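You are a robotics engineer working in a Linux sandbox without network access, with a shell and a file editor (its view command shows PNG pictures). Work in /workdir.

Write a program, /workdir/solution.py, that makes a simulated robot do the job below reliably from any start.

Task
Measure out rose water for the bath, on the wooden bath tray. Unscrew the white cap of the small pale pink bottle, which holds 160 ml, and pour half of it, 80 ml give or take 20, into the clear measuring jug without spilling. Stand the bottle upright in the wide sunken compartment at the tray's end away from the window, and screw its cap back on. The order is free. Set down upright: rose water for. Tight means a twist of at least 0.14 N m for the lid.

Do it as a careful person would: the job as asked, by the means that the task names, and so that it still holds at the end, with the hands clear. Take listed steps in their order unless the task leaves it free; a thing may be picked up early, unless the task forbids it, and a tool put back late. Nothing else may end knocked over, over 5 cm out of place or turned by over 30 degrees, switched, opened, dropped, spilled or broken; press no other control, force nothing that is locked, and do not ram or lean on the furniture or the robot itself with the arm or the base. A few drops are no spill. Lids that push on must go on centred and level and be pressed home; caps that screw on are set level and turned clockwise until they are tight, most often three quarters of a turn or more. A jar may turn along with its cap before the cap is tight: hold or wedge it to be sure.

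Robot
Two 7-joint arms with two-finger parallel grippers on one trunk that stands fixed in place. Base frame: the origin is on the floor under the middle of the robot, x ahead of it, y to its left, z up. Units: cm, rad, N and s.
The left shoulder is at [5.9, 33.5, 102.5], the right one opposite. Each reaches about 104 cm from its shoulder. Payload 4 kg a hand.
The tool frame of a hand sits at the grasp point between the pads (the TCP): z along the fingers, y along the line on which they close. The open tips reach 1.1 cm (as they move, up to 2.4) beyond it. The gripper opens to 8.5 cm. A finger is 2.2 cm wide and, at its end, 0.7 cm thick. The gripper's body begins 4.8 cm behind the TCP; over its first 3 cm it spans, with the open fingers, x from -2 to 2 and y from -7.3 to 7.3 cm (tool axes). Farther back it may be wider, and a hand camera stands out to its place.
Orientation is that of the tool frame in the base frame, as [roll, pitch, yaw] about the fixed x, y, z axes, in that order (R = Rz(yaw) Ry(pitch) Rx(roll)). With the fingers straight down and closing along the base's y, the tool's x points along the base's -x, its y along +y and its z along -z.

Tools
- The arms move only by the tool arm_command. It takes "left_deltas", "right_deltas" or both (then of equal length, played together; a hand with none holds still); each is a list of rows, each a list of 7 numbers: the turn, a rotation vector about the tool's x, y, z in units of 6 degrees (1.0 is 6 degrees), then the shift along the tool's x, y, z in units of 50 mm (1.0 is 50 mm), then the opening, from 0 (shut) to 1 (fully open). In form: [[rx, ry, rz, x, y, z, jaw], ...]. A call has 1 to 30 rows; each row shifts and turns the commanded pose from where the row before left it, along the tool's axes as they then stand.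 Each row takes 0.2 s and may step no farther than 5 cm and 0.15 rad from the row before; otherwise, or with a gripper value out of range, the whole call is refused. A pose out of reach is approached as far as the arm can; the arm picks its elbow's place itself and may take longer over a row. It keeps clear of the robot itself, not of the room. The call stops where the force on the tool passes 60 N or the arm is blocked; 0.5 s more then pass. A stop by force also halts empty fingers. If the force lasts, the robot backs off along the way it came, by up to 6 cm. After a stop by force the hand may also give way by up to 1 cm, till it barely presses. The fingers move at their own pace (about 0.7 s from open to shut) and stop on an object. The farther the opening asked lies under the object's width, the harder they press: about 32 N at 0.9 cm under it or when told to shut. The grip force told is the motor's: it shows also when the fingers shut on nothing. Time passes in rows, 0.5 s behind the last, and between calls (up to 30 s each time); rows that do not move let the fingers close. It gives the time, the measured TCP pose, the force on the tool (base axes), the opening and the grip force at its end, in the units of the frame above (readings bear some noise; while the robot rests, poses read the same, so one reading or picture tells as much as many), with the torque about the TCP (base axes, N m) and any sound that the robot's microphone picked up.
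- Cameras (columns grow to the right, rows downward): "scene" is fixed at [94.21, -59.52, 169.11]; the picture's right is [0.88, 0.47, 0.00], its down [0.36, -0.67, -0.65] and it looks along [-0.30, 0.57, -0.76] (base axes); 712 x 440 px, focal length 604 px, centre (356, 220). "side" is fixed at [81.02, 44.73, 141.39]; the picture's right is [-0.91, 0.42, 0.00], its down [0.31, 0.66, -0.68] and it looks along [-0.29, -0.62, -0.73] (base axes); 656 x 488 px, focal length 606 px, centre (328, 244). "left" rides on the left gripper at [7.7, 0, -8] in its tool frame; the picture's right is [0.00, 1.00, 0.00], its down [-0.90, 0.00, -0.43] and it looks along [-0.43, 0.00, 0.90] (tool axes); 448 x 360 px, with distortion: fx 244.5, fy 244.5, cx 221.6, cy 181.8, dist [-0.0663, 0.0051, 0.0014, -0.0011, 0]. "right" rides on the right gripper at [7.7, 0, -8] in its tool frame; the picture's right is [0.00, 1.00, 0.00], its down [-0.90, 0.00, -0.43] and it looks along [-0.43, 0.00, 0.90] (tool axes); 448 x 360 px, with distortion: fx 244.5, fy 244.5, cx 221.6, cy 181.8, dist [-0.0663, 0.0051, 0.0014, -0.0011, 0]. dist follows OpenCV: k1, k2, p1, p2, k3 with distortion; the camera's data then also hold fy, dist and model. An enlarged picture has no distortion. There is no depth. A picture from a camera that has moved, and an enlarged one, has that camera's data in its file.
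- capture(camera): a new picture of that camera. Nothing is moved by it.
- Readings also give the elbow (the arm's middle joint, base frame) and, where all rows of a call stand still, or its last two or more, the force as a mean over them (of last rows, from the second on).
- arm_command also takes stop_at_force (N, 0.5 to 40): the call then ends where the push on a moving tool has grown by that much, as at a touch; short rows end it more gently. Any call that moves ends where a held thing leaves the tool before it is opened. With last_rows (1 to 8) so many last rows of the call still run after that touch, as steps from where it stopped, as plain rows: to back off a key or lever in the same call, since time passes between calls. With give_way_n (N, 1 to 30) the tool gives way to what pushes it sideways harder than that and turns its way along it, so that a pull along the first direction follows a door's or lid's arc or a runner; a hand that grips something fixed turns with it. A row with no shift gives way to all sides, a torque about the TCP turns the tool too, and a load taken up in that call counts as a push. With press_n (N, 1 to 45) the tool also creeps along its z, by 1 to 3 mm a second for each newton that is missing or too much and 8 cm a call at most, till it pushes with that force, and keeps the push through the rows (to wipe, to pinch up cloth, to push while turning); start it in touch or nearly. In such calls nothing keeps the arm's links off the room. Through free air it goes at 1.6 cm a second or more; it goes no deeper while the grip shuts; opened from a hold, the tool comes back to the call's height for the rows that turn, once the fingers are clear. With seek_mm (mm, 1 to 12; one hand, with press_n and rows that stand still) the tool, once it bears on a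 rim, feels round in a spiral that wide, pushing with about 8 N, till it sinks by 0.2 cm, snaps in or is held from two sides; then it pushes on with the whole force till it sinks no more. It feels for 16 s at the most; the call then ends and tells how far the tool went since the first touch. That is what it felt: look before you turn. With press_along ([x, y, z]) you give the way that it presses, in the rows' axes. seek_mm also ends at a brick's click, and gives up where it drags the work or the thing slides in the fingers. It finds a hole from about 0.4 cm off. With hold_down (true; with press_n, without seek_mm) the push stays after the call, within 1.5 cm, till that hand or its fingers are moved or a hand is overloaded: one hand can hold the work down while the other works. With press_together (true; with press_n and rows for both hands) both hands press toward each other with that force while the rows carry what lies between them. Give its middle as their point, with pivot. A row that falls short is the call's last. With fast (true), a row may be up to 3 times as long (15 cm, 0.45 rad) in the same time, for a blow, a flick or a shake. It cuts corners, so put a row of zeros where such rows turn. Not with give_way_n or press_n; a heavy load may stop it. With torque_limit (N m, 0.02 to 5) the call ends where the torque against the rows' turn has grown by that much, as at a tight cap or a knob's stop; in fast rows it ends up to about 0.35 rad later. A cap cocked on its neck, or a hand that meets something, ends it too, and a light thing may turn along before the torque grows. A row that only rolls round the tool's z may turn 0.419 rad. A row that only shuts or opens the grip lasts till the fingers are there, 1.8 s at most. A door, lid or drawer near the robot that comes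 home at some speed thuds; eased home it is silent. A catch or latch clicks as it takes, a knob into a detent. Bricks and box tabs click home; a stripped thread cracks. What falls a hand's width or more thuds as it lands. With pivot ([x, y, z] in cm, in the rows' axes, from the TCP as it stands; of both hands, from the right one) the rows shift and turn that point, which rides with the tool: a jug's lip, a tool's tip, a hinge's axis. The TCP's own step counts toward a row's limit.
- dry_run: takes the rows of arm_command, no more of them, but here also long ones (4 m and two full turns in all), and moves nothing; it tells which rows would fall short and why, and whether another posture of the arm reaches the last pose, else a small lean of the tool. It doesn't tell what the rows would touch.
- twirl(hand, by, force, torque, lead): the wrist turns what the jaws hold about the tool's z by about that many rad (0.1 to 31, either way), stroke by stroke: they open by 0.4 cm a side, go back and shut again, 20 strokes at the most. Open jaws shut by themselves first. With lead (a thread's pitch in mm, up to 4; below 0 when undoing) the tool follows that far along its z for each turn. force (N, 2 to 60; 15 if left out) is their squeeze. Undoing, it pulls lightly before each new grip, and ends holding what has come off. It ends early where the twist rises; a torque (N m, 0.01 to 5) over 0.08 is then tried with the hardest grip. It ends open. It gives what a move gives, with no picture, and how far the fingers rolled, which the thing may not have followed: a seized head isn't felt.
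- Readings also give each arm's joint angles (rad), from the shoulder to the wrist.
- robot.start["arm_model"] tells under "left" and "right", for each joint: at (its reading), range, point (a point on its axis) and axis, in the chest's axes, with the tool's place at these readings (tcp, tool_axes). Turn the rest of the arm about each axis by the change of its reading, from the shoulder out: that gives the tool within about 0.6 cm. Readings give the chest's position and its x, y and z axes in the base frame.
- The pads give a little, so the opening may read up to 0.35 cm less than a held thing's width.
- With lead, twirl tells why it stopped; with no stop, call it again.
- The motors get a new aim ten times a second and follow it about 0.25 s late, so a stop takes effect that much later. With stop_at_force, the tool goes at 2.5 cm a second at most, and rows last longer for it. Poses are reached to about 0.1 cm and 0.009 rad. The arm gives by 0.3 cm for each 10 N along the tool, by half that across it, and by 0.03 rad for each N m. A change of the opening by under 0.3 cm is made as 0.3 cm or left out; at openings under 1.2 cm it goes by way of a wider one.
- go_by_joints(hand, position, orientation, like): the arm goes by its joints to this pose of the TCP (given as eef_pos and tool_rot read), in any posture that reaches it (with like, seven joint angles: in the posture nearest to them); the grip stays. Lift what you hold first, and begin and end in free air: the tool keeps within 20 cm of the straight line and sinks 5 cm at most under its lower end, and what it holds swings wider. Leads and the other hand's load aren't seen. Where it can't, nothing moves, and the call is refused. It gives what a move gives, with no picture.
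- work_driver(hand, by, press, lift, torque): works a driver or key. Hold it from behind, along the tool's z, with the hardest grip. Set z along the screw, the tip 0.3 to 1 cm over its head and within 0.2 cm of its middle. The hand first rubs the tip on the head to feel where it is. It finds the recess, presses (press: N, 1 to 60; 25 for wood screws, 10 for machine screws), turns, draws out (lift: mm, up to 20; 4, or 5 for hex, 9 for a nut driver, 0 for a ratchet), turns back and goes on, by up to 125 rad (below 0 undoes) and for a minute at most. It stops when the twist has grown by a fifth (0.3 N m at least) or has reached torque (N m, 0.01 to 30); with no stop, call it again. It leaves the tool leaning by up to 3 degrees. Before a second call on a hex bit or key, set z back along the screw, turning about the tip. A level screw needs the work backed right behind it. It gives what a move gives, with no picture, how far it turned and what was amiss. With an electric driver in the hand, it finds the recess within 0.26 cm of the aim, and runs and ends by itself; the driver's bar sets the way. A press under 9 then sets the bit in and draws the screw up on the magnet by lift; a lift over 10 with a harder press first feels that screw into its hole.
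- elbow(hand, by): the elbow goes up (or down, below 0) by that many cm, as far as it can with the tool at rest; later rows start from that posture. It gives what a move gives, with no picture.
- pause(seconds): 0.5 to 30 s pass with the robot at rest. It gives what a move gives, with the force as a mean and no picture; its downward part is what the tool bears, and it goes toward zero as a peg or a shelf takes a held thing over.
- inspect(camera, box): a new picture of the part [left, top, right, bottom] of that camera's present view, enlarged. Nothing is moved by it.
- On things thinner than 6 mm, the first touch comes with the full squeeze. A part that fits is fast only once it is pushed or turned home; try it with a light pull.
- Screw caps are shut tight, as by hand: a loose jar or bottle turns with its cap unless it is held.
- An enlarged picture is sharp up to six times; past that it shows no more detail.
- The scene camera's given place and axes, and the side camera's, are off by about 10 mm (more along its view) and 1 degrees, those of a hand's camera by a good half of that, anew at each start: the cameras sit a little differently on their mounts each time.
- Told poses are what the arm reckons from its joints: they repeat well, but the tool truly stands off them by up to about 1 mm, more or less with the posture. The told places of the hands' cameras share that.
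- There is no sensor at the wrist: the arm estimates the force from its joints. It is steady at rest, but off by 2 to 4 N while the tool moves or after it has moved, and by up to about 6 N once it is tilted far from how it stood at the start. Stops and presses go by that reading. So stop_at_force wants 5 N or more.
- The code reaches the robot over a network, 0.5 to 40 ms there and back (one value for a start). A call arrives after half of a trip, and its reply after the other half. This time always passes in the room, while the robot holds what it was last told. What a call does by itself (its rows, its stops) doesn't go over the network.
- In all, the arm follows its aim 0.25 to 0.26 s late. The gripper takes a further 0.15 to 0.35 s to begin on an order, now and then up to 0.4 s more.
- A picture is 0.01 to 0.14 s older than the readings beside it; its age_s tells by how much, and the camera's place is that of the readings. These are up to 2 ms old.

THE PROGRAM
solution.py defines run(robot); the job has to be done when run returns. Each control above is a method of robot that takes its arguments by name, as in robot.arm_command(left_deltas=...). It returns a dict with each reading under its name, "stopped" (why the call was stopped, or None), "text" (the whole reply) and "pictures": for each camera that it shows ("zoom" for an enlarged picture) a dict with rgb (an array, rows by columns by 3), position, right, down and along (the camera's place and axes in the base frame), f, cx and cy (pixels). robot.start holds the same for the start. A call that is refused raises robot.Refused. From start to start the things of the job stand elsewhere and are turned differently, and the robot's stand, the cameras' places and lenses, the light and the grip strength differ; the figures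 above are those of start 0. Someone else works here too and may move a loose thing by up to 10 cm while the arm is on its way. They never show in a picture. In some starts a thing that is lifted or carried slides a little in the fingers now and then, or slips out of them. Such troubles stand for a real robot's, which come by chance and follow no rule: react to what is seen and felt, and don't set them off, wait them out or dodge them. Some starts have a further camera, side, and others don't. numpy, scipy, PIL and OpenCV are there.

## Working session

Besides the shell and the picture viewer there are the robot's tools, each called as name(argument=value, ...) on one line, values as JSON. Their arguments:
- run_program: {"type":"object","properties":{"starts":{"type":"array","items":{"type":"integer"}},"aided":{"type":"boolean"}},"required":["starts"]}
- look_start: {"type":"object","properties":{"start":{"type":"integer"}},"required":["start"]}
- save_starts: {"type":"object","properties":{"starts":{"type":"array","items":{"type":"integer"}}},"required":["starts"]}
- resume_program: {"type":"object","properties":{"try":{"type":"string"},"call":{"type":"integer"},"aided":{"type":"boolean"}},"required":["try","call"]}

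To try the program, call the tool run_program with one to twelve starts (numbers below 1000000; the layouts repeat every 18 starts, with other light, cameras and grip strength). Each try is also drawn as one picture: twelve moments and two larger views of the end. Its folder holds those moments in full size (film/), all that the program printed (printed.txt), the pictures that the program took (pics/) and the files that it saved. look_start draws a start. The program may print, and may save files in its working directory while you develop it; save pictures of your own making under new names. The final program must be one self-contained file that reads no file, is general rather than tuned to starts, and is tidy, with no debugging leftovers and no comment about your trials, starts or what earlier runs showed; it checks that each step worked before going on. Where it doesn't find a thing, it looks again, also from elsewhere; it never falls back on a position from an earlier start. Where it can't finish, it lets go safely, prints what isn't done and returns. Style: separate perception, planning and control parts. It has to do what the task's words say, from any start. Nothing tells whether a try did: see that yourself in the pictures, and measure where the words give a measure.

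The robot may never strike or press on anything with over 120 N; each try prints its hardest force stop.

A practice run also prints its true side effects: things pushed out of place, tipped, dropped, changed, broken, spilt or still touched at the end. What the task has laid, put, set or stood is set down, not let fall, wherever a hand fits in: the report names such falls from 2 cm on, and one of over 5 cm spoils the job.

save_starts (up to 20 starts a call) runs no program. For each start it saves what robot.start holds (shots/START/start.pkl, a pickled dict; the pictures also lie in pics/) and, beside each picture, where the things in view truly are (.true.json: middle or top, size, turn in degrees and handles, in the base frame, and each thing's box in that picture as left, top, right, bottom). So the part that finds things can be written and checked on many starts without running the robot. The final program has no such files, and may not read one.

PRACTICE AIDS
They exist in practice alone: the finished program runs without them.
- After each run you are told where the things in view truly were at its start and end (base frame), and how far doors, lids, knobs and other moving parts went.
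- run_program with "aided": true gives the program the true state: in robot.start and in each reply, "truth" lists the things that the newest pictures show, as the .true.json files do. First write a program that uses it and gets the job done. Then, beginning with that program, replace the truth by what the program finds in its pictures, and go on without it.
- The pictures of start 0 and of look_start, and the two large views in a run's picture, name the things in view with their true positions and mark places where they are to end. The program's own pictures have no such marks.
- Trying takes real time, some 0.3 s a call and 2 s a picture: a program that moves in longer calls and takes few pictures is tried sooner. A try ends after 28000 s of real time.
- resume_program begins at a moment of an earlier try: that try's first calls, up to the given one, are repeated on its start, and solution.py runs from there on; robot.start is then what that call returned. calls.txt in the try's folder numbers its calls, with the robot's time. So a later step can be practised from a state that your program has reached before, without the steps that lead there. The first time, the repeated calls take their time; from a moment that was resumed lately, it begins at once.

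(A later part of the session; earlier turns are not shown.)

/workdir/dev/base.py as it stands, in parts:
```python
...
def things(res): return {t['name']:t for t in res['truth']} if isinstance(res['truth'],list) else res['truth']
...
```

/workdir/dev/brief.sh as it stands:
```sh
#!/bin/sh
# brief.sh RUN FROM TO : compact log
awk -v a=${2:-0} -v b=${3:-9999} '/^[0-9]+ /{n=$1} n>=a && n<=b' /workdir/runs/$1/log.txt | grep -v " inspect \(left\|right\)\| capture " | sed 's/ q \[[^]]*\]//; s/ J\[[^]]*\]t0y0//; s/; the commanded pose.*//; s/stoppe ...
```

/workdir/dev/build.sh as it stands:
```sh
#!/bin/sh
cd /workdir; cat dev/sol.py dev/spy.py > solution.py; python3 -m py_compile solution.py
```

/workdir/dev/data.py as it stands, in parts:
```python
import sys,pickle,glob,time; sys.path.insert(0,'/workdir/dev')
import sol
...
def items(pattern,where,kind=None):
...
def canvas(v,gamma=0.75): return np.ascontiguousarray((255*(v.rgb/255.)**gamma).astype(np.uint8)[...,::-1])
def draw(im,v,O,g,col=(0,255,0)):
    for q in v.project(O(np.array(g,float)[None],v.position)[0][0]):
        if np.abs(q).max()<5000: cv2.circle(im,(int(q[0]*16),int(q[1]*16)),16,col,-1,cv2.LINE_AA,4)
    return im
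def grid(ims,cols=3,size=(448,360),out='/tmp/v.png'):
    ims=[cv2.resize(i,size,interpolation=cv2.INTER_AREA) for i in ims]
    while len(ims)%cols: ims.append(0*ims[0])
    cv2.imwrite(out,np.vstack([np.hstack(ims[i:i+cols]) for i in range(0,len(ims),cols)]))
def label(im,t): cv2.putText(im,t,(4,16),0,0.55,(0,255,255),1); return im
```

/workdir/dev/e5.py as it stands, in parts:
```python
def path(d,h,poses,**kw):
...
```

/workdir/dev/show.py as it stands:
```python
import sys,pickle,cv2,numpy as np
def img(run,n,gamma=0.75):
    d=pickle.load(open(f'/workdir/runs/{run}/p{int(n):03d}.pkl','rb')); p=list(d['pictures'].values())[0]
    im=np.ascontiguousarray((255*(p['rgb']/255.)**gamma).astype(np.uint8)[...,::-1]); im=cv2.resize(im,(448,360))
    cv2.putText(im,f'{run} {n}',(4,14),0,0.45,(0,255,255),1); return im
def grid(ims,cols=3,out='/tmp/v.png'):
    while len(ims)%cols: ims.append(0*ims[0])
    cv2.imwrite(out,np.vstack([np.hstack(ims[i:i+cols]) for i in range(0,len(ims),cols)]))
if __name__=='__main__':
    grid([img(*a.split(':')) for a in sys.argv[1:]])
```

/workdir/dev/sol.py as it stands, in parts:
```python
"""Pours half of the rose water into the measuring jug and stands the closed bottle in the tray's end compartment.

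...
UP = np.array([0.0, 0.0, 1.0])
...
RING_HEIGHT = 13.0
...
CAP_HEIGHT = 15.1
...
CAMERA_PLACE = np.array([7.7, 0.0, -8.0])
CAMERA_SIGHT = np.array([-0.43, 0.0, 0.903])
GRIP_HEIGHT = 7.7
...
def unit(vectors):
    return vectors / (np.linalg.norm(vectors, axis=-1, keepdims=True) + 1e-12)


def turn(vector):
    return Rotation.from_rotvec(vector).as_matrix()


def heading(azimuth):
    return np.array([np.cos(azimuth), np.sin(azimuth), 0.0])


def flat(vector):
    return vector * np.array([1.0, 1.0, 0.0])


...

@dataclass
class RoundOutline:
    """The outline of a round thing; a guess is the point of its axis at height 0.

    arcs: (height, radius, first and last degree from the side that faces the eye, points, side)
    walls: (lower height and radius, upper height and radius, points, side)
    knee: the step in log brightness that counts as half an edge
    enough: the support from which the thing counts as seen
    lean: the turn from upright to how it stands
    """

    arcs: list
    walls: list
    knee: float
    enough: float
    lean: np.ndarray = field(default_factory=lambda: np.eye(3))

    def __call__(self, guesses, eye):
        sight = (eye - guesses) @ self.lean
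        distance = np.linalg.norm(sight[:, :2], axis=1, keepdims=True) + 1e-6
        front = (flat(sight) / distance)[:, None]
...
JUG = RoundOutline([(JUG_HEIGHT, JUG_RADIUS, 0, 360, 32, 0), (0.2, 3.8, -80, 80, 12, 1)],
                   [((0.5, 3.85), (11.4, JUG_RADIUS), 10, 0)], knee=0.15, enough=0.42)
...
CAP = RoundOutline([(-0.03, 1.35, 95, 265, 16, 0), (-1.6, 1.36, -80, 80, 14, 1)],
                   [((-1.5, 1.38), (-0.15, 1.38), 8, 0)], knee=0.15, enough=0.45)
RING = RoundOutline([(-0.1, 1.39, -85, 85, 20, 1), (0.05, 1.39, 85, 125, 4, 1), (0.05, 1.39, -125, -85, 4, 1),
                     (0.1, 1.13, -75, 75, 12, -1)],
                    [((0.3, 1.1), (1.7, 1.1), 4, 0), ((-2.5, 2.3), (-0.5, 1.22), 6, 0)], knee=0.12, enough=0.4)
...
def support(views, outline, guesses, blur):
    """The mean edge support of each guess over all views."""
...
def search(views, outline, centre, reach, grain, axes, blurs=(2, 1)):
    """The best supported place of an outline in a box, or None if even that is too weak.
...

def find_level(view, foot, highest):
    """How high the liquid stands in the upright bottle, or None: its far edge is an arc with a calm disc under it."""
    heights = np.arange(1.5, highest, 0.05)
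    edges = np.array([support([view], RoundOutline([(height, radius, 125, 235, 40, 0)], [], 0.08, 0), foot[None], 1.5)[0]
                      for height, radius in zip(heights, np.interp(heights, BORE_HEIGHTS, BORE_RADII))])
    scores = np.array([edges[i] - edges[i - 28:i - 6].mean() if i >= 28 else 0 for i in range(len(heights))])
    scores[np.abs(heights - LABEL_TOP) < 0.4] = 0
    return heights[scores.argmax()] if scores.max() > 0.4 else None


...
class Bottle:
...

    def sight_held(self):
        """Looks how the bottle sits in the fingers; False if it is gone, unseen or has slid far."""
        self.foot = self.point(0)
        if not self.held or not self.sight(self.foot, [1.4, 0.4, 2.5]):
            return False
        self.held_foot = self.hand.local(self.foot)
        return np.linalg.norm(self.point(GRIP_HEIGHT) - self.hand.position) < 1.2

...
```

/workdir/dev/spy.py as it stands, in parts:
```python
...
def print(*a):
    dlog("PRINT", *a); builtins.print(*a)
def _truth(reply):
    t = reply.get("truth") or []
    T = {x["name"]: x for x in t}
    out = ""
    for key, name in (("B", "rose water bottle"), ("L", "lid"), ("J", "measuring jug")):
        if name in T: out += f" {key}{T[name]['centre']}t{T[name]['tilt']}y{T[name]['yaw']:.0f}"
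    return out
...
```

```bash
cd /workdir && echo "== 16"; dev/brief.sh 014_start16 18 200 250
```

```text
== 16
18 t42.3 take>close>move right [72.11, -1.63, 66.63] w 6.65 F [0.0, -3.2, 2.5]  B[72.2, -1.4, 66.2]t0y106 L[72.2, -1.4, 73.1]t0y106 
19 t44.0 take>close>grip>stay right [72.14, -1.64, 66.67] w 4.6 F [-0.2, -3.0, 2.0]  B[72.3, -1.5, 66.2]t0y105 L[72.3, -1.6, 73.1]t0y105 
    search CAP [72.15 -1.77 73.98] off [ 0.15 -0.15  0.05] score 0.60  0.1s
    level 10.450000000000008 162 ml
22 t45.1 stand_at>carry>lift_to>bring>shift right [72.08, -1.65, 68.62] w 4.6 F [0.3, -3.6, -0.7]  B[72.2, -1.5, 68.1]t0y105 L[72.3, -1.6, 75.1]t0y105 
    search CAP [72.1  -1.77 75.91] off [ 0.02  0.01 -0.01] score 0.61  0.1s
24 t49.4 stand_at>carry right [62.79, 5.99, 68.59] w 4.6 F [-1.1, -2.3, -0.8]  B[63.9, 6.7, 66.2]t34y107 L[60.5, 4.7, 71.9]t34y107 
    search CAP [61.92  4.9  76.96] off [-0.88 -0.95  1.08] score 0.35 REJECTED 0.1s
26 t50.3 stand_at>set_down>lower>bring>shift right [62.68, 5.92, 68.57] w 4.6 F [-0.7, -2.4, -0.5]  B[63.8, 6.6, 66.2]t34y107 L[60.4, 4.7, 71.9]t34y107 
27 t51.9 stand_at>set_down>lower>feel_toward right [62.67, 5.94, 68.19] w 4.6 F [-2.0, -3.4, 0.5]  B[63.8, 6.6, 65.8]t34y107 L[60.4, 4.7, 71.5]t34y107 ["stop 5 (right hand): the force on the tool changed by as much as was asked
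    search CAP [61.78  4.83 76.61] off [-0.89 -0.98  1.13] score 0.37 REJECTED 0.1s
29 t52.8 stand_at>set_down>lift_to>bring>shift right [62.73, 5.91, 69.16] w 4.6 F [-1.0, -2.1, -2.0]  B[63.8, 6.6, 66.8]t34y106 L[60.5, 4.6, 72.5]t34y106 
30 t53.7 stand_at>set_down>lower>bring>shift right [61.44, 6.02, 69.19] w 4.6 F [0.0, -1.9, -1.2]  B[62.5, 6.7, 66.8]t34y107 L[59.2, 4.7, 72.5]t34y107 
31 t56.7 stand_at>set_down>lower>feel_toward right [61.43, 6.02, 67.25] w 4.6 F [-0.7, -0.9, 0.2]  B[62.5, 6.7, 64.8]t34y107 L[59.2, 4.8, 70.6]t34y107 ["stop 12 (right hand): the force on the tool changed by as much as was asked
    search CAP [60.41  4.87 75.7 ] off [-1.03 -1.02  1.16] score 0.31 REJECTED 0.2s
33 t57.5 stand_at>set_down>lift_to>bring>shift right [61.55, 6.09, 68.37] w 4.6 F [0.5, -0.7, 0.3]  B[62.7, 6.8, 66.0]t34y107 L[59.2, 4.8, 71.7]t34y107 
34 t58.7 stand_at>set_down>lower>bring>shift right [63.79, 6.06, 68.62] w 4.6 F [-4.5, 0.1, 3.0]  B[64.9, 6.7, 66.2]t34y107 L[61.5, 4.7, 71.9]t34y107 
35 t59.9 stand_at>set_down>lower>feel_toward right [63.81, 6.05, 68.63] w 4.6 F [-2.5, -0.7, 0.7]  B[64.9, 6.7, 66.2]t34y107 L[61.5, 4.7, 72.0]t34y107 ["stop 3 (right hand): the force on the tool changed by as much as was asked
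    search CAP [64.95  6.6  74.03] off [ 1.1   0.64 -1.89] score 0.37 REJECTED 0.1s
37 t60.7 stand_at>set_down>lift_to>bring>shift right [63.85, 5.93, 69.52] w 4.6 F [-0.7, -0.5, -2.4]  B[65.0, 6.6, 67.1]t34y107 L[61.6, 4.7, 72.9]t34y107 
PRINT Trouble: the bottle would not stand level on the tray
38 t61.5 release_bottle>lower>bring>shift right [62.75, 6.02, 69.67] w 4.6 F [-0.2, -0.7, -0.2]  B[63.9, 6.7, 67.3]t34y107 L[60.5, 4.7, 73.0]t34y107 
39 t62.3 release_bottle>lower>bring>shift right [62.62, 5.96, 68.74] w 4.6 F [-0.2, -0.2, 0.4]  B[63.7, 6.6, 66.3]t34y107 L[60.4, 4.7, 72.1]t34y107 
    search CAP [61.81  5.03 77.11] off [-0.83 -0.82  1.08] score 0.32 REJECTED 0.1s
41 t63.2 release_bottle>lower>bring>shift right [62.82, 5.9, 68.74] w 4.6 F [-1.0, -0.7, 0.0]  B[63.9, 6.6, 66.3]t34y107 L[60.6, 4.6, 72.1]t34y107 
42 t64.9 release_bottle>lower>feel_toward right [62.71, 5.97, 68.21] w 4.6 F [-1.5, -1.1, 1.7]  B[63.8, 6.7, 65.8]t34y107 L[60.5, 4.7, 71.6]t34y107 ["stop 6 (right hand): the force on the tool changed by as much as was asked
    search CAP [63.38  5.79 74.18] off [ 0.65 -0.08 -1.32] score 0.32 REJECTED 0.1s
44 t66.2 release_bottle>let_go>grip>stay right [62.72, 5.96, 68.24] w 6.55 F [-1.1, -1.8, 2.3]  B[62.1, 7.0, 64.3]t29y138 L[59.2, 5.4, 70.4]t29y138 
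45 t68.1 release_bottle>let_go>shift right [52.32, -0.14, 68.33] w 6.55 F [-0.8, -2.9, 0.9]  B[61.2, 0.6, 60.7]t78y27 L[56.8, -4.6, 62.1]t78y27 
    search CAP [60.76  8.11 72.73] off [-1.98  2.24  0.6 ] score 0.30 REJECTED 0.2s
47 t69.8 release_bottle>shift right [52.33, -0.18, 78.26] w 6.55 F [-0.7, -0.5, 0.7]  B[61.2, 0.6, 60.7]t78y27 L[56.8, -4.6, 62.1]t78y27 
PRINT Not done: pouring half of the rose water; standing the bottle
```

```bash
cd /workdir && grep -n "in fingers" -B2 runs/014_start11/log.txt runs/014_start12/log.txt | cut -c1-170; python3 dev/show.py 014_start11:47 014_start11:81 014_start12:47 014_start12:81 014_start16:23 014_start16:25
```

```text
runs/014_start11/log.txt-67-47 unscrew>find_in_fingers inspect left  B[67.8, -3.0, 64.4]t0y-15 L[67.9, -3.0, 72.3]t0y26 J[81.2, 1.0, 64.6]t0y0
runs/014_start11/log.txt-68-    search CAP [69.05 -2.3  74.25] off [1.07 0.55 0.99] score 0.54  0.2s
runs/014_start11/log.txt:69:    in fingers [ 0.85  0.84 -0.15]
--
runs/014_start11/log.txt-114-81 screw_on>set_on_neck>find_in_fingers inspect left  B[67.9, -2.9, 64.4]t1y-15 L[68.0, -2.9, 77.7]t0y22 J[81.2, 1.0, 64.6]t0y0
runs/014_start11/log.txt-115-    search CAP [69.2  -2.81 78.99] off [ 1.1  -0.11  0.77] score 0.58  0.2s
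runs/014_start11/log.txt:116:    in fingers [0.23 1.09 0.09]
--
runs/014_start12/log.txt-67-47 unscrew>find_in_fingers inspect left  B[67.7, -2.9, 64.4]t0y-163 L[67.7, -3.0, 72.2]t0y117 J[81.2, 1.0, 64.6]t0y0
runs/014_start12/log.txt-68-    search CAP [67.05 -3.57 72.43] off [-0.65 -0.57 -0.54] score 0.62  0.2s
runs/014_start12/log.txt:69:    in fingers [-0.02 -0.87  1.38]
--
runs/014_start12/log.txt-114-81 screw_on>set_on_neck>find_in_fingers inspect left  B[67.7, -3.1, 64.4]t0y-163 L[67.6, -3.1, 77.2]t1y117 J[81.2, 1.0, 64.6]t0y0
runs/014_start12/log.txt-115-    search CAP [67.45 -4.45 75.69] off [-0.18 -1.35 -2.3 ] score 0.60  0.2s
runs/014_start12/log.txt:116:    in fingers [-0.9  -1.02  3.15]
```

View /tmp/v.png

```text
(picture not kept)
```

```bash
cd /workdir && cat > dev/events.py <<'E'
"""Lists what is out of the ordinary in the logs: slides, stops, rejections, moved things."""
import re,sys,glob,numpy as np
np.set_printoptions(precision=1,suppress=True)
for f in sorted(sum([glob.glob(f'/workdir/runs/{a}/log.txt') for a in sys.argv[1:]],[]),key=lambda f:(f.split('_')[0],int(f.split('start')[1].split('/')[0]))):
    out=[];prev={};pB=pJ=None;levels=[];rolled=[];n=0;held=False
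    for l in open(f):
        if l[0].isdigit(): n=int(l.split()[0])
        if 'REJECTED' in l: out.append(f'{n} '+' '.join(l.split()[1:2]+l.split()[-3:-1]))
        if 'REFUSED' in l or 'Trouble' in l or 'Not done' in l or 'Error' in l: out.append(l.strip()[:150])
        if l.startswith('    level'): levels.append(l.split()[2])
        if 'fingers rolled' in l: rolled.append(re.search(r'rolled: (-?[\d.]+)',l)[1][:4])
        if 'left the tool' in l or 'heard' in l or 'out of reach' in l or 'blocked' in l: out.append(f'{n} {l.split()[2][-28:]} '+l[l.index("['" if "['" in l else '["'):].strip()[:75])
        if 'press' in l and 'stay' in l: out.append(f'{n} press')
        if re.search(r'set_on_neck>stay',l): out.append(f'{n} press/seek')
        m=re.match(r'(\d+) t[\d.]+ (\S+) (left|right) (\[.*?\]) w ([\d.]+)',l)
        T={k:(np.array(eval(v)),int(t)) for k,v,t in re.findall(r' ([BLJ])(\[[^]]*\])t(\d+)',l)}
        if 'J' in T:
            if pJ is not None and np.linalg.norm(T['J'][0]-pJ)>0.3: out.append(f"{n} {l.split()[2][-25:]} JUG MOVED {T['J'][0]-pJ}")
            pJ=T['J'][0]
        if m and m[3]=='right' and 'B' in T:
            now=4<float(m[5])<5.2; d=T['B'][0]-np.array(eval(m[4]))
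            if now and held and 'tip_out' not in m[2] or (now and held and T['B'][1]<20):
                if np.linalg.norm(d-prev['B'][0])>0.35 or abs(T['B'][1]-prev['B'][1])>3: out.append(f"{n} {m[2][-25:]} slide {d-prev['B'][0]} tilt {prev['B'][1]}>{T['B'][1]}")
            if not('tip_out' in m[2] and T['B'][1]>20): prev['B']=(d,T['B'][1])
            if not now and not held and pB is not None and np.linalg.norm(T['B'][0]-pB)>0.6: out.append(f"{n} {m[2][-25:]} BOTTLE MOVED {T['B'][0]-pB}")
            held=now;pB=T['B'][0]
        if m and m[3]=='left' and 'L' in T:
            if 2<float(m[5])<3:
                d=np.linalg.norm(T['L'][0]-np.array(eval(m[4])))
                if 'L' in prev and abs(d-prev['L'])>0.2: out.append(f"{n} {m[2][-25:]} cap slide {prev['L']:.1f}>{d:.1f} tilt {T['L'][1]}")
                prev['L']=d
            else: prev.pop('L',None)
    print(f.split('/')[-2],n,'calls ml',levels,'rolled',rolled)
    for o in out: print('     ',o)
E
python3 dev/events.py '013_*' '014_*'
```

```text
013_start4 96 calls ml ['163', '82'] rolled ['-5.4', '4.74']
      62 measure_out>pour>tip_out slide [-0.2 -0.1 -0.5] tilt 1>3
013_start9 98 calls ml ['162', '83'] rolled ['-4.8', '4.74']
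      85 press/seek
      86 press/seek
014_start3 97 calls ml ['162', '78'] rolled ['-5.0', '4.74']
      84 press/seek
      85 press/seek
014_start5 130 calls ml ['162', '81'] rolled ['-4.8', '4.74']
      22 carry>lift_to>bring>shift slide [-0.1 -0.  -2. ] tilt 0>1
      33 carry>lift_to>bring>shift slide [ 0.6  0.4 -2.1] tilt 0>1
      44 carry>lift_to>bring>shift slide [ 0.4  0.2 -2.1] tilt 0>0
      117 press/seek
      118 press/seek
014_start6 95 calls ml ['162', '82'] rolled ['-5.0', '4.74']
014_start10 108 calls ml ['162', '84'] rolled ['-5.0', '4.74']
      22 carry>lift_to>bring>shift slide [ 0.1  0.2 -2.2] tilt 0>1
      72 measure_out>pour>tip_out slide [-0.2 -0.1 -0.4] tilt 0>2
      95 press/seek
      96 press/seek
014_start11 95 calls ml ['162', '81'] rolled ['-6.9', '0.01']
      65 et_down>lower>bring>shift slide [-0.4 -0.2 -0.6] tilt 1>1
      82 screw_on>set_on_neck>move cap slide 1.4>1.1 tilt 0
      84 rew_on>set_on_neck>grip>stay ['heard: thud']
      89 CAP 0.39 REJECTED
      90 CAP 0.39 REJECTED
      PRINT Trouble: the bottle's cap was not seen
      94 CAP 0.41 REJECTED
      PRINT Not done: standing the bottle; screwing the cap on tight
014_start12 95 calls ml ['162', '83'] rolled ['-4.8', '0.03']
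      84 rew_on>set_on_neck>grip>stay ['heard: thud, thud']
      89 CAP 0.43 REJECTED
      90 CAP 0.44 REJECTED
      PRINT Trouble: the bottle's cap was not seen
      94 CAP 0.41 REJECTED
      PRINT Not done: standing the bottle; screwing the cap on tight
014_start13 97 calls ml ['161', '81'] rolled ['-5.0', '4.74']
      84 press/seek
      85 press/seek
014_start14 112 calls ml ['162', '83'] rolled ['-5.4', '4.74']
      13 JUG 0.41 REJECTED
      78 measure_out>pour slide [-0.1 -0.1 -0.5] tilt 2>3
      99 press/seek
      100 press/seek
014_start16 47 calls ml ['162'] rolled []
      24 stand_at>carry slide [ 1.   0.6 -1.9] tilt 0>34
      25 CAP 0.35 REJECTED
      28 CAP 0.37 REJECTED
      32 CAP 0.31 REJECTED
      36 CAP 0.37 REJECTED
      PRINT Trouble: the bottle would not stand level on the tray
      40 CAP 0.32 REJECTED
      43 CAP 0.32 REJECTED
      45 lease_bottle>let_go>shift BOTTLE MOVED [-0.9 -6.4 -3.6]
      46 CAP 0.30 REJECTED
      PRINT Not done: pouring half of the rose water; standing the bottle
014_start17 95 calls ml ['162', '82'] rolled ['-4.8', '4.74']
014_start18 110 calls ml ['162', '81'] rolled ['-5.0', '4.74']
      13 JUG 0.34 REJECTED
014_start19 112 calls ml ['160', '80'] rolled ['-5.0', '4.74']
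      13 JUG 0.42 REJECTED
      99 press/seek
      100 press/seek
```

```bash
cd /workdir && dev/brief.sh 014_start5 19 60 175 | sed 's/ L\[[^]]*\]t[0-9]*y-\?[0-9]*//; s/stand_at>//; s/ F \[[^]]*\]//' | grep -v "set_down>stay\|close>move"; grep -h "JUG.*REJ" -B1 runs/014_*/log.txt | cut -c1-150 | grep -v '^--'
```

```text
19 t44.7 take>close>grip>stay right [84.15, -4.45, 66.55] w 4.59  B[84.2, -4.4, 66.2]t0y107 
    search CAP [84.21 -4.49 74.  ] off [ 0.08 -0.05  0.07] score 0.65  0.1s
    level 10.400000000000007 162 ml
22 t46.6 carry>lift_to>bring>shift right [84.15, -4.44, 68.59] w 4.59  B[84.1, -4.4, 66.2]t1y104 
    search CAP [84.11 -4.63 74.04] off [-0.13 -0.17 -2.  ] score 0.64  0.2s
24 t47.5 set_down>lower>bring>shift right [84.15, -4.44, 68.59] w 4.59  B[84.1, -4.4, 66.2]t1y104 
25 t48.9 set_down>lower>feel_toward right [84.24, -4.41, 68.59] w 4.59  B[84.1, -4.4, 66.2]t1y104 ["stop 4 (right hand): 
    search CAP [84.22 -4.53 74.03] off [ 0.01  0.08 -0.01] score 0.65  0.2s
27 t50.9 set_down>grip>stay right [84.19, -4.49, 68.73] w 6.63  B[84.0, -4.4, 66.2]t0y104 
    search CAP [84.04 -4.48 73.99] off [-0.18  0.05  0.06] score 0.63  0.2s
31 t55.3 set_down>close>grip>stay right [83.97, -4.43, 66.53] w 4.59  B[84.0, -4.4, 66.2]t0y104 
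    search CAP [84.04 -4.47 73.99] off [-0.    0.    0.06] score 0.61  0.1s
33 t57.1 carry>lift_to>bring>shift right [84.05, -4.45, 68.67] w 4.59  B[84.7, -4.0, 66.2]t1y105 
    search CAP [84.9  -4.05 73.95] off [ 0.74  0.45 -2.18] score 0.60  0.2s
35 t58.0 set_down>lower>bring>shift right [84.05, -4.44, 68.67] w 4.59  B[84.7, -4.0, 66.2]t1y105 
36 t59.6 set_down>lower>feel_toward right [84.03, -4.44, 68.66] w 4.59  B[84.7, -4.0, 66.2]t0y105 ["stop 4 (right hand): 
    search CAP [84.82 -4.1  73.99] off [-0.1  -0.07  0.05] score 0.59  0.1s
38 t61.6 set_down>grip>stay right [84.03, -4.45, 68.74] w 6.56  B[84.6, -4.0, 66.2]t0y105 
    search CAP [84.61 -4.13 74.03] off [-0.21 -0.04  0.09] score 0.62  0.2s
42 t65.9 set_down>close>grip>stay right [84.58, -4.11, 66.66] w 4.59  B[84.6, -4.1, 66.2]t0y105 
    search CAP [84.63 -4.15 74.01] off [ 0.01 -0.02  0.07] score 0.62  0.1s
44 t67.0 carry>lift_to>bring>shift right [84.61, -4.06, 68.75] w 4.59  B[85.0, -3.8, 66.2]t0y104 
    search CAP [85.07 -3.91 74.  ] off [ 0.41  0.18 -2.09] score 0.63  0.2s
46 t67.8 set_down>lower>bring>shift right [84.61, -4.06, 68.75] w 4.59  B[85.0, -3.8, 66.2]t0y104 
47 t69.2 set_down>lower>feel_toward right [84.72, -4.05, 68.77] w 4.59  B[85.1, -3.8, 66.2]t0y104 ["stop 4 (right hand): 
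    search CAP [85.23 -3.84 73.99] off [ 0.05  0.08 -0.03] score 0.61  0.1s
49 t70.7 set_down>grip>stay right [84.68, -4.15, 68.73] w 6.66  B[85.1, -3.8, 66.2]t0y104 
    search CAP [85.09 -3.9  74.02] off [-0.14 -0.06  0.09] score 0.60  0.2s
53 t75.1 set_down>close>grip>stay right [85.01, -3.83, 66.61] w 4.59  B[85.1, -3.8, 66.2]t0y105 
    search CAP [85.1  -3.85 74.01] off [0.01 0.05 0.07] score 0.61  0.1s
55 t76.3 carry>lift_to>bring>shift right [85.0, -3.89, 68.45] w 4.59  B[85.1, -3.8, 68.0]t0y105 
    search CAP [85.12 -3.86 75.85] off [0.02 0.05 0.  ] score 0.62  0.2s
57 t80.6 carry right [72.77, 5.94, 68.62] w 4.59  B[72.8, 6.0, 68.2]t0y105 
    search CAP [72.82  5.94 76.01] off [-0.06 -0.03 -0.01] score 0.63  0.1s
59 t81.5 set_down>lower>bring>shift right [72.75, 5.96, 68.66] w 4.59  B[72.8, 6.0, 68.2]t0y105 
60 t86.4 set_down>lower>feel_toward right [72.64, 5.83, 64.82] w 4.59  B[72.7, 5.9, 64.4]t0y105 ["stop 22 (right hand): t
13 take>approach>jug_in_doubt>look capture right  B[70.6, 0.0, 66.2]t1y-52 L[70.6, 0.0, 73.1]t1y-52 J[76.2, 11.0, 64.6]t0y0
    search JUG [69.78 -2.97 58.02] off [-5.17 -9.01 -0.72] score 0.41 REJECTED 0.2s
13 take>approach>jug_in_doubt>look capture right  B[76.2, -3.7, 66.2]t0y140 L[76.2, -3.7, 73.1]t0y140 J[81.2, 6.0, 64.6]t0y0
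    search JUG [79.73  4.88 58.67] off [-0.16  3.92  0.03] score 0.34 REJECTED 0.2s
13 take>approach>jug_in_doubt>look capture right  B[82.4, -3.0, 66.2]t0y-166 L[82.4, -3.0, 73.1]t0y-166 J[86.2, 6.0, 64.6]t0y0
    search JUG [84.92  6.58 58.61] off [0.06 5.59 0.  ] score 0.42 REJECTED 0.2s
```

```bash
cd /workdir && python3 - <<'E'
import re,glob,numpy as np
np.set_printoptions(precision=2,suppress=True)
for f in sorted(glob.glob('runs/01[34]_*/log.txt')):
    rows=[];free=None
    for l in open(f):
        m=re.match(r'(\d+) t([\d.]+) (\S+) left (\[.*?\]) w',l)
        if not m: continue
        p=np.array(eval(m[4]))
        if 'twirl_off' in m[3]: free=p
        if 'set_on_neck>feel' in m[3]: touch=p; rows.append(f'touch {p[2]-free[2]:+.2f}'); t=float(m[2])
        if 'set_on_neck>stay' in m[3]: rows.append(f'{p[2]-free[2]:+.2f} xy{(p-touch)[:2]} {float(m[2])-t:.0f}s'); t=float(m[2])
    print(f.split('/')[1],rows)
E
```

```text
013_start4 ['touch -0.50']
013_start9 ['touch +0.07', '+0.07 xy[ 0.09 -0.11] 1s', '-0.86 xy[ 0.1  -0.52] 8s']
014_start10 ['touch +0.37', '+0.37 xy[ 0.05 -0.03] 1s', '-0.57 xy[-0.39  0.07] 11s']
014_start11 ['touch -0.40']
014_start12 ['touch +0.71']
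014_start13 ['touch +0.45', '+0.44 xy[ 0.05 -0.01] 1s', '-0.48 xy[-0.04  0.35] 7s']
014_start14 ['touch +0.39', '+0.38 xy[ 0.03 -0.03] 1s', '-0.53 xy[-0.22  0.22] 10s']
014_start16 []
014_start17 ['touch -0.57']
014_start18 ['touch -0.56']
014_start19 ['touch +0.44', '+0.42 xy[ 0.08 -0.02] 1s', '-0.53 xy[-0.25  0.02] 6s']
014_start3 ['touch +0.42', '+0.40 xy[ 0.05 -0.03] 1s', '-0.52 xy[0.35 0.24] 7s']
014_start5 ['touch +0.31', '+0.30 xy[0.02 0.  ] 1s', '-0.60 xy[0.09 0.33] 6s']
014_start6 ['touch -0.51']
```

```bash
cd /workdir && cat > /tmp/t1.py <<'E'
import sys; sys.path.insert(0,'/workdir/dev')
from data import *
rng=np.random.default_rng(0)
for side in ('right','left'):
    tr=[];fa=[]
    for d in items('01[34]_*','jug_in_doubt'):
        if d['side']!=side: continue
        J=np.array(d['T']['measuring jug']['centre'])+[-1.2,0,-5.8]
        def best(c):
            p=search([d['view']],replace(JUG,enough=-1),c,[2,2,0.9],np.diag([0.6,0.6,0.9]),np.eye(3))
            return support([d['view']],JUG,p[None],1)[0],p-c
        s,o=best(J); tr.append((round(s,2),round(np.linalg.norm(o[:2]),1)))
        for k in range(5):
            c=J+heading(rng.uniform(0,6.28))*rng.uniform(4,10); fa.append(round(best(c)[0],2))
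    print(side,'true',sorted((float(a),float(b)) for a,b in tr)); print(' false top',np.sort(fa)[-14:],'median',np.median(fa))
E
time python3 /tmp/t1.py
```

```text
right true [(0.39, 0.7), (0.4, 0.3), (0.42, 0.5), (0.46, 0.6), (0.48, 0.5), (0.48, 1.0), (0.5, 0.8), (0.51, 0.5), (0.51, 0.6), (0.51, 0.8), (0.51, 0.9), (0.53, 0.4), (0.53, 0.7), (0.53, 0.7)]
 false top [0.27 0.28 0.29 0.29 0.29 0.29 0.29 0.29 0.3  0.3  0.33 0.34 0.36 0.43] median 0.24
left true [(0.61, 1.0), (0.62, 0.3), (0.62, 0.9), (0.62, 1.0), (0.62, 1.7), (0.63, 0.9), (0.64, 1.0), (0.64, 1.3), (0.64, 1.8), (0.65, 0.3), (0.65, 0.7), (0.65, 0.8), (0.68, 0.3)]
 false top [0.32 0.32 0.33 0.33 0.34 0.34 0.36 0.36 0.36 0.37 0.37 0.37 0.37 0.38] median 0.27
real	0m11.879s
user	0m11.701s
sys	0m0.224s
```

```bash
cd /workdir && python3 - <<'E'
s = open('dev/sol.py').read()
def rep(a, b):
    global s
    assert s.count(a) == 1, (s.count(a), a)
    s = s.replace(a, b)
rep('''@dataclass
class StraightOutline:''', '''@dataclass
class SwingingOutline:
    """A round outline that lies `arm` above a pivot; a guess is the pivot and its angle about the hinge."""

    outline: RoundOutline
    arm: float
    hinge: np.ndarray

    def __post_init__(self):
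        self.knee, self.enough = self.outline.knee, self.outline.enough

    def __call__(self, guesses, eye):
        undo = turn(-guesses[:, 3:] * self.hinge)
        eyes = np.einsum("nij,nj->ni", undo, eye - guesses[:, :3])
        points, tangents, sides = self.outline(np.tile(self.arm * UP, (len(guesses), 1)), eyes)
        return guesses[:, None, :3] + points @ undo, tangents @ undo, sides


@dataclass
class StraightOutline:''')
rep('''def find_level(''', '''def find_between_pads(view, outline, height, grip, hinge, swing):
    """The foot and the axis of the bottle, which may have slid down and swung about the pads' line; or None."""
    arm = height - GRIP_HEIGHT
    axes = np.eye(4)
    axes[:3, :3] = np.column_stack([np.cross(hinge, UP), hinge, UP])
    sight = unit((grip + arm * UP - view.position) @ axes[:3, :3])
    fine = 25 / view.focal[0]
    grain = np.diag([0.5, fine, fine, 0.1])
    grain[2, 0], grain[0, 3] = 0.5 * sight[2] / sight[0], -0.1 * arm
    found = search([view], SwingingOutline(outline, arm, hinge), np.append(grip - 1.4 * UP, 0), [1.8, 0.35, 2.3, swing],
                   grain, axes, blurs=(2.5, 1))
    if found is None:
        return None
    axis = turn(found[3] * hinge)[:, 2]
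    return found[:3] - GRIP_HEIGHT * axis, axis


def find_level(''')
open('dev/sol.py', 'w').write(s)
E
cat > /tmp/t2.py <<'E'
import sys; sys.path.insert(0,'/workdir/dev')
from data import *
import sol
rows=[]
for d in items(sys.argv[1],'sight_held'):
    v=d['view']; T=d['T']
    grip=np.array(d['right_eef_pos']) if 'right_eef_pos' in d else None
    if grip is None: print(d.keys()); break
    A=Rotation.from_euler('xyz',d['right_tool_rot']).as_matrix(); hinge=unit(flat(-A[:,1]))
    B=T['rose water bottle']; O,h=(CAP,CAP_HEIGHT) if d['closed'] else (RING,RING_HEIGHT)
    big=B['tilt']>10
    t=time.time(); r=find_between_pads(v,replace(O,enough=-1),h,grip,hinge,0.8 if big else 0.15); t=time.time()-t
    foot,axis=r; fwd=np.cross(hinge,UP); th=np.arcsin(axis@fwd)
    g=np.append(foot+GRIP_HEIGHT*axis,th); sc=support([v],SwingingOutline(O,h-GRIP_HEIGHT,hinge),g[None],1)[0]
    e=foot+7.4*axis-np.array(B['centre'])
    rows.append((d['closed'],B['tilt'],np.degrees(th),e@fwd,e@hinge,e[2],sc,t))
    if B['tilt']>=2 or abs(np.degrees(th))>3: print(d['name'],'closed' if d['closed'] else 'open','true',B['tilt'],np.array(rows[-1][2:]))
R=np.array(rows)
for c in (1,0):
    m=(R[:,0]==c)&(R[:,1]<=1); print('closed' if c else 'open',m.sum(),'mean',R[m,2:].mean(0),'sd',R[m,2:].std(0),'min score',R[m,6].min())
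E
time python3 /tmp/t2.py '01[34]_start[14]*'
```

```text
dict_keys(['stopped', 'text', '0.89 times; it has an f, cx and cy of its own', 'truth', 'pictures', 'where', 'side', 'mount', 'foot', 'closed', 'lean', 'tray', 'name', 'view', 'T'])Traceback (most recent call last):
  File "/tmp/t2.py", line 20, in <module>
    m=(R[:,0]==c)&(R[:,1]<=1); print('closed' if c else 'open',m.sum(),'mean',R[m,2:].mean(0),'sd',R[m,2:].std(0),'min score',R[m,6].min())
       ~^^^^^
IndexError: too many indices for array: array is 1-dimensional, but 2 were indexed

real	0m0.271s
user	0m0.391s
sys	0m0.032s
```

```bash
cd /workdir && cat >> dev/data.py <<'E'
CAM=np.column_stack([[0,1,0],np.cross(unit(CAMERA_SIGHT),[0,1,0]),unit(CAMERA_SIGHT)])
def tool(v):
    A=v.told_axes@CAM.T
    return v.told_position-A@CAMERA_PLACE,A
E
sed -i "s/    grip=np.array(d\['right_eef_pos'\]).*/    grip,A=tool(v)/; /if grip is None/d; s/    A=Rotation.from_euler('xyz',d\['right_tool_rot'\]).as_matrix(); /    /" /tmp/t2.py; time python3 /tmp/t2.py '01[34]_start[14]*' 2>&1 | tail -32
```

```text
013_start4:026 closed true 0 [-4.66  0.64  0.09 -0.08  0.6   0.23]
013_start4:058 open true 1 [-3.4   0.51 -0.03 -0.05  0.58  0.35]
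013_start4:063 open true 3 [ 7.16 -0.89  0.01 -0.29  0.59  0.35]
013_start4:067 open true 3 [-0.72 -0.25  0.05  0.03  0.68  0.38]
013_start4:070 open true 3 [-1.43 -0.17  0.12 -0.01  0.7   0.35]
014_start10:073 open true 2 [ 6.8  -0.09 -0.08 -0.74  0.61  0.39]
014_start10:077 open true 2 [-0.54  0.09 -0.05 -0.22  0.74  0.38]
014_start10:080 open true 2 [-0.54  0.15  0.01 -0.24  0.78  0.29]
014_start12:066 open true 0 [ 3.4  -0.26  0.04  0.09  0.71  0.33]
014_start13:054 open true 0 [ 5.19 -0.32  0.09 -0.13  0.58  0.31]
014_start14:072 open true 0 [-3.04  0.68  0.09 -0.14  0.5   0.29]
014_start14:077 open true 2 [-0.72 -0.02  0.1   0.03  0.58  0.32]
014_start14:081 open true 3 [ 1.61 -0.52  0.05  0.17  0.68  0.33]
014_start14:084 open true 3 [ 1.25 -0.45  0.02  0.09  0.7   0.3 ]
014_start16:025 closed true 34 [-24.89  -1.47  -0.11  -0.31   0.73   0.64]
014_start16:028 closed true 34 [-24.71  -1.49  -0.07  -0.33   0.74   0.62]
014_start16:032 closed true 34 [-24.89  -1.49  -0.06  -0.28   0.74   0.63]
014_start16:036 closed true 34 [-14.86  -2.43  -0.06  -0.8    0.75   0.69]
014_start16:040 closed true 34 [-25.07  -1.39  -0.05  -0.29   0.73   0.65]
014_start16:043 closed true 34 [-20.95  -1.86  -0.16  -0.49   0.75   0.7 ]
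014_start17:054 open true 0 [ 3.4  -0.24  0.17  0.21  0.73  0.31]
014_start17:066 open true 0 [ 4.66 -0.39  0.11  0.18  0.73  0.32]
014_start18:038 closed true 0 [-3.22  0.72  0.22 -0.13  0.6   0.23]
014_start18:040 closed true 0 [-3.4   0.8   0.22 -0.13  0.6   0.23]
014_start18:043 closed true 0 [-3.58  0.75  0.24 -0.11  0.58  0.23]
014_start18:081 open true 0 [ 7.88 -0.1   0.2  -0.36  0.53  0.3 ]
014_start18:084 open true 0 [ 3.22 -0.27  0.09 -0.04  0.62  0.29]
014_start19:040 closed true 0 [-3.4   0.74  0.15 -0.05  0.62  0.23]
closed 30 mean [-0.24  0.1   0.05 -0.02  0.64  0.23] sd [1.82 0.36 0.09 0.13 0.04 0.02] min score 0.5682951725454184
open 36 mean [ 1.47  0.03  0.07 -0.01  0.64  0.33] sd [2.13 0.25 0.07 0.14 0.06 0.02] min score 0.5007196274654265
real	0m26.267s
user	0m26.661s
sys	0m0.406s
```

```bash
cd /workdir && python3 - <<'E'
s = open('dev/sol.py').read()
def rep(a, b):
    global s
    assert s.count(a) == 1, (s.count(a), a)
    s = s.replace(a, b)
def between(a, b, new):
    global s
    i = s.index(a); j = s.index(b, i)
    s = s[:i] + new + s[j:]
between('''@dataclass
class SwingingOutline:''', '''@dataclass
class StraightOutline:''', '''@dataclass
class SwingingOutline:
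    """A round outline that swings about a pivot; a guess is its offset from the pivot when upright, and the angle."""

    outline: RoundOutline
    pivot: np.ndarray
    hinge: np.ndarray

    def __post_init__(self):
        self.knee, self.enough = self.outline.knee, self.outline.enough

    def __call__(self, guesses, eye):
        back = turn(-guesses[:, 3:] * self.hinge)
        points, tangents, sides = self.outline(guesses[:, :3], back @ (eye - self.pivot))
        return self.pivot + points @ back, tangents @ back, sides


''')
between("def find_between_pads(", "def find_level(", '''def find_swung(view, outline, height, pads, hinge):
    """The foot and the axis of a bottle that has slid down and swung about the pads' line; or None."""
    axes = np.eye(4)
    axes[:3, :3] = np.column_stack([np.cross(hinge, UP), hinge, UP])
    found = search([view], SwingingOutline(outline, pads, hinge), np.array([0, 0, height - GRIP_HEIGHT - 1.4, 0]),
                   [0.4, 0.3, 2.3, 0.85], np.diag([0.4, 0.1, 0.12, 0.03]), axes, blurs=(3, 1.5))
    if found is None:
        return None
    swing = turn(found[3] * hinge)
    return pads + swing @ (found[:3] - height * UP), swing[:, 2]


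''')
open('dev/sol.py', 'w').write(s)
E
cat > /tmp/t2.py <<'E'
import sys; sys.path.insert(0,'/workdir/dev')
from data import *
import sol
rows=[]
for d in items(sys.argv[1],'sight_held'):
    v=d['view']; T=d['T']
    grip,A=tool(v); hinge=unit(flat(-A[:,1]))
    B=T['rose water bottle']; O,h=(CAP,CAP_HEIGHT) if d['closed'] else (RING,RING_HEIGHT)
    t=time.time(); r=find_swung(v,replace(O,enough=-1),h,grip,hinge); t=time.time()-t
    foot,axis=r; fwd=np.cross(hinge,UP); th=np.arcsin(axis@fwd)
    g=np.append((foot+h*axis-grip)@turn(th*hinge),th); sc=support([v],SwingingOutline(O,grip,hinge),g[None],1.5)[0]
    e=foot+7.4*axis-np.array(B['centre'])
    print(d['name'],'closed' if d['closed'] else 'open','true',B['tilt'],np.array((np.degrees(th),e@fwd,e@hinge,e[2],sc,t)))
E
python3 /tmp/t2.py '014_start1[604]'
```

```text
014_start10:023 closed true 1 [-1.29  0.48 -0.01 -0.34  0.69  0.91]
014_start10:026 closed true 1 [ 0.    0.19 -0.04 -0.26  0.69  0.85]
014_start10:034 closed true 0 [ 0.59  0.15  0.03 -0.16  0.65  0.78]
014_start10:036 closed true 0 [-0.38  0.22 -0.03 -0.26  0.69  0.76]
014_start10:039 closed true 0 [ 0.11  0.22  0.03 -0.21  0.67  0.77]
014_start10:065 open true 0 [ 2.85 -0.02  0.01 -0.21  0.7   1.03]
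014_start10:068 open true 0 [ 7.47 -0.31 -0.07 -0.31  0.59  1.04]
014_start10:073 open true 2 [ 5.75 -0.05 -0.05 -0.69  0.62  1.04]
014_start10:077 open true 2 [ 0.43 -0.06 -0.05 -0.17  0.73  1.1 ]
014_start10:080 open true 2 [-0.7   0.16  0.01 -0.26  0.77  1.02]
014_start14:038 closed true 0 [0.   0.09 0.03 0.07 0.66 0.78]
014_start14:040 closed true 0 [ 1.34 -0.23  0.    0.08  0.67  0.77]
014_start14:043 closed true 0 [ 1.34 -0.17  0.1   0.07  0.62  0.84]
014_start14:069 open true 0 [ 1.02 -0.17  0.08  0.14  0.7   1.04]
014_start14:072 open true 0 [ 3.06  0.23  0.12 -0.34  0.48  1.  ]
014_start14:077 open true 2 [-0.59  0.01  0.1  -0.02  0.58  1.06]
014_start14:081 open true 3 [-2.74  0.12  0.07  0.04  0.68  0.99]
014_start14:084 open true 3 [-2.79  0.14  0.04 -0.02  0.71  1.01]
014_start16:023 closed true 0 [ 0.16 -0.22 -0.19  0.11  0.62  0.77]
014_start16:025 closed true 34 [-37.06  -0.61  -0.1    0.74   0.52   0.76]
014_start16:028 closed true 34 [-37.22  -0.54  -0.1    0.67   0.5    0.79]
014_start16:032 closed true 34 [-42.17  -0.14  -0.13   1.66   0.54   0.82]
014_start16:036 closed true 34 [-37.44  -0.59  -0.08   0.84   0.57   0.76]
014_start16:040 closed true 34 [-37.55  -0.57  -0.07   0.9    0.58   0.86]
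014_start16:043 closed true 34 [-37.49  -0.55  -0.17   0.77   0.48   0.79]
```

```bash
cd /workdir && cat > /tmp/t3.py <<'E'
import sys; sys.path.insert(0,'/workdir/dev')
from data import *
V={'circle':RoundOutline([(-0.05,1.38,0,360,32,0)],[],0.15,-1),
   'c+b':RoundOutline([(-0.05,1.38,0,360,32,0),(-1.6,1.36,-70,70,8,0)],[],0.15,-1),
   'c+b+w':RoundOutline([(-0.05,1.38,0,360,32,0),(-1.6,1.36,-70,70,8,0)],[((-1.5,1.38),(-0.15,1.38),3,0)],0.15,-1),
   'signed':RoundOutline([(-0.05,1.38,0,360,32,1),(-1.6,1.36,-70,70,8,1)],[],0.25,-1)}
ims=[]
for d in items('014_start16','sight_held'):
    if d['name'][-3:] not in('023','025','032'): continue
    v=d['view']; T=d['T']; grip,A=tool(v); hinge=unit(flat(-A[:,1])); B=T['rose water bottle']
    for k,O in V.items():
        foot,axis=find_swung(v,O,CAP_HEIGHT,grip,hinge); fwd=np.cross(hinge,UP); th=np.arcsin(axis@fwd)
        g=np.append((foot+CAP_HEIGHT*axis-grip)@turn(th*hinge),th); S=SwingingOutline(O,grip,hinge); sc=support([v],S,g[None],1.5)[0]
        e=foot+7.4*axis-np.array(B['centre'])
        print(d['name'],k,B['tilt'],np.array((np.degrees(th),e@fwd,e@hinge,e[2],sc)))
        if d['name'][-3:]=='025': ims.append(label(draw(canvas(v),v,S,g),k))
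grid(ims,cols=4,size=(336,270))
E
python3 /tmp/t3.py
```

```text
014_start16:023 circle 0 [24.76 -1.17 -0.17 -2.57  0.72]
014_start16:023 c+b 0 [-2.15  0.21 -0.17  0.09  0.6 ]
014_start16:023 c+b+w 0 [-0.27 -0.14 -0.19  0.12  0.57]
014_start16:023 signed 0 [-2.2   0.21 -0.17  0.09  0.5 ]
014_start16:025 circle 34 [-43.56   0.76  -0.07   0.72   0.88]
014_start16:025 c+b 34 [-43.51   0.76  -0.07   0.73   0.71]
014_start16:025 c+b+w 34 [-33.79  -0.21  -0.07  -0.04   0.62]
014_start16:025 signed 34 [-43.56   0.76  -0.07   0.72   0.65]
014_start16:032 circle 34 [-38.94   0.29  -0.02   0.42   0.88]
014_start16:032 c+b 34 [-42.7    0.65  -0.02   0.74   0.71]
014_start16:032 c+b+w 34 [-42.7    0.65  -0.02   0.74   0.62]
014_start16:032 signed 34 [-38.94   0.29  -0.02   0.42   0.66]
```

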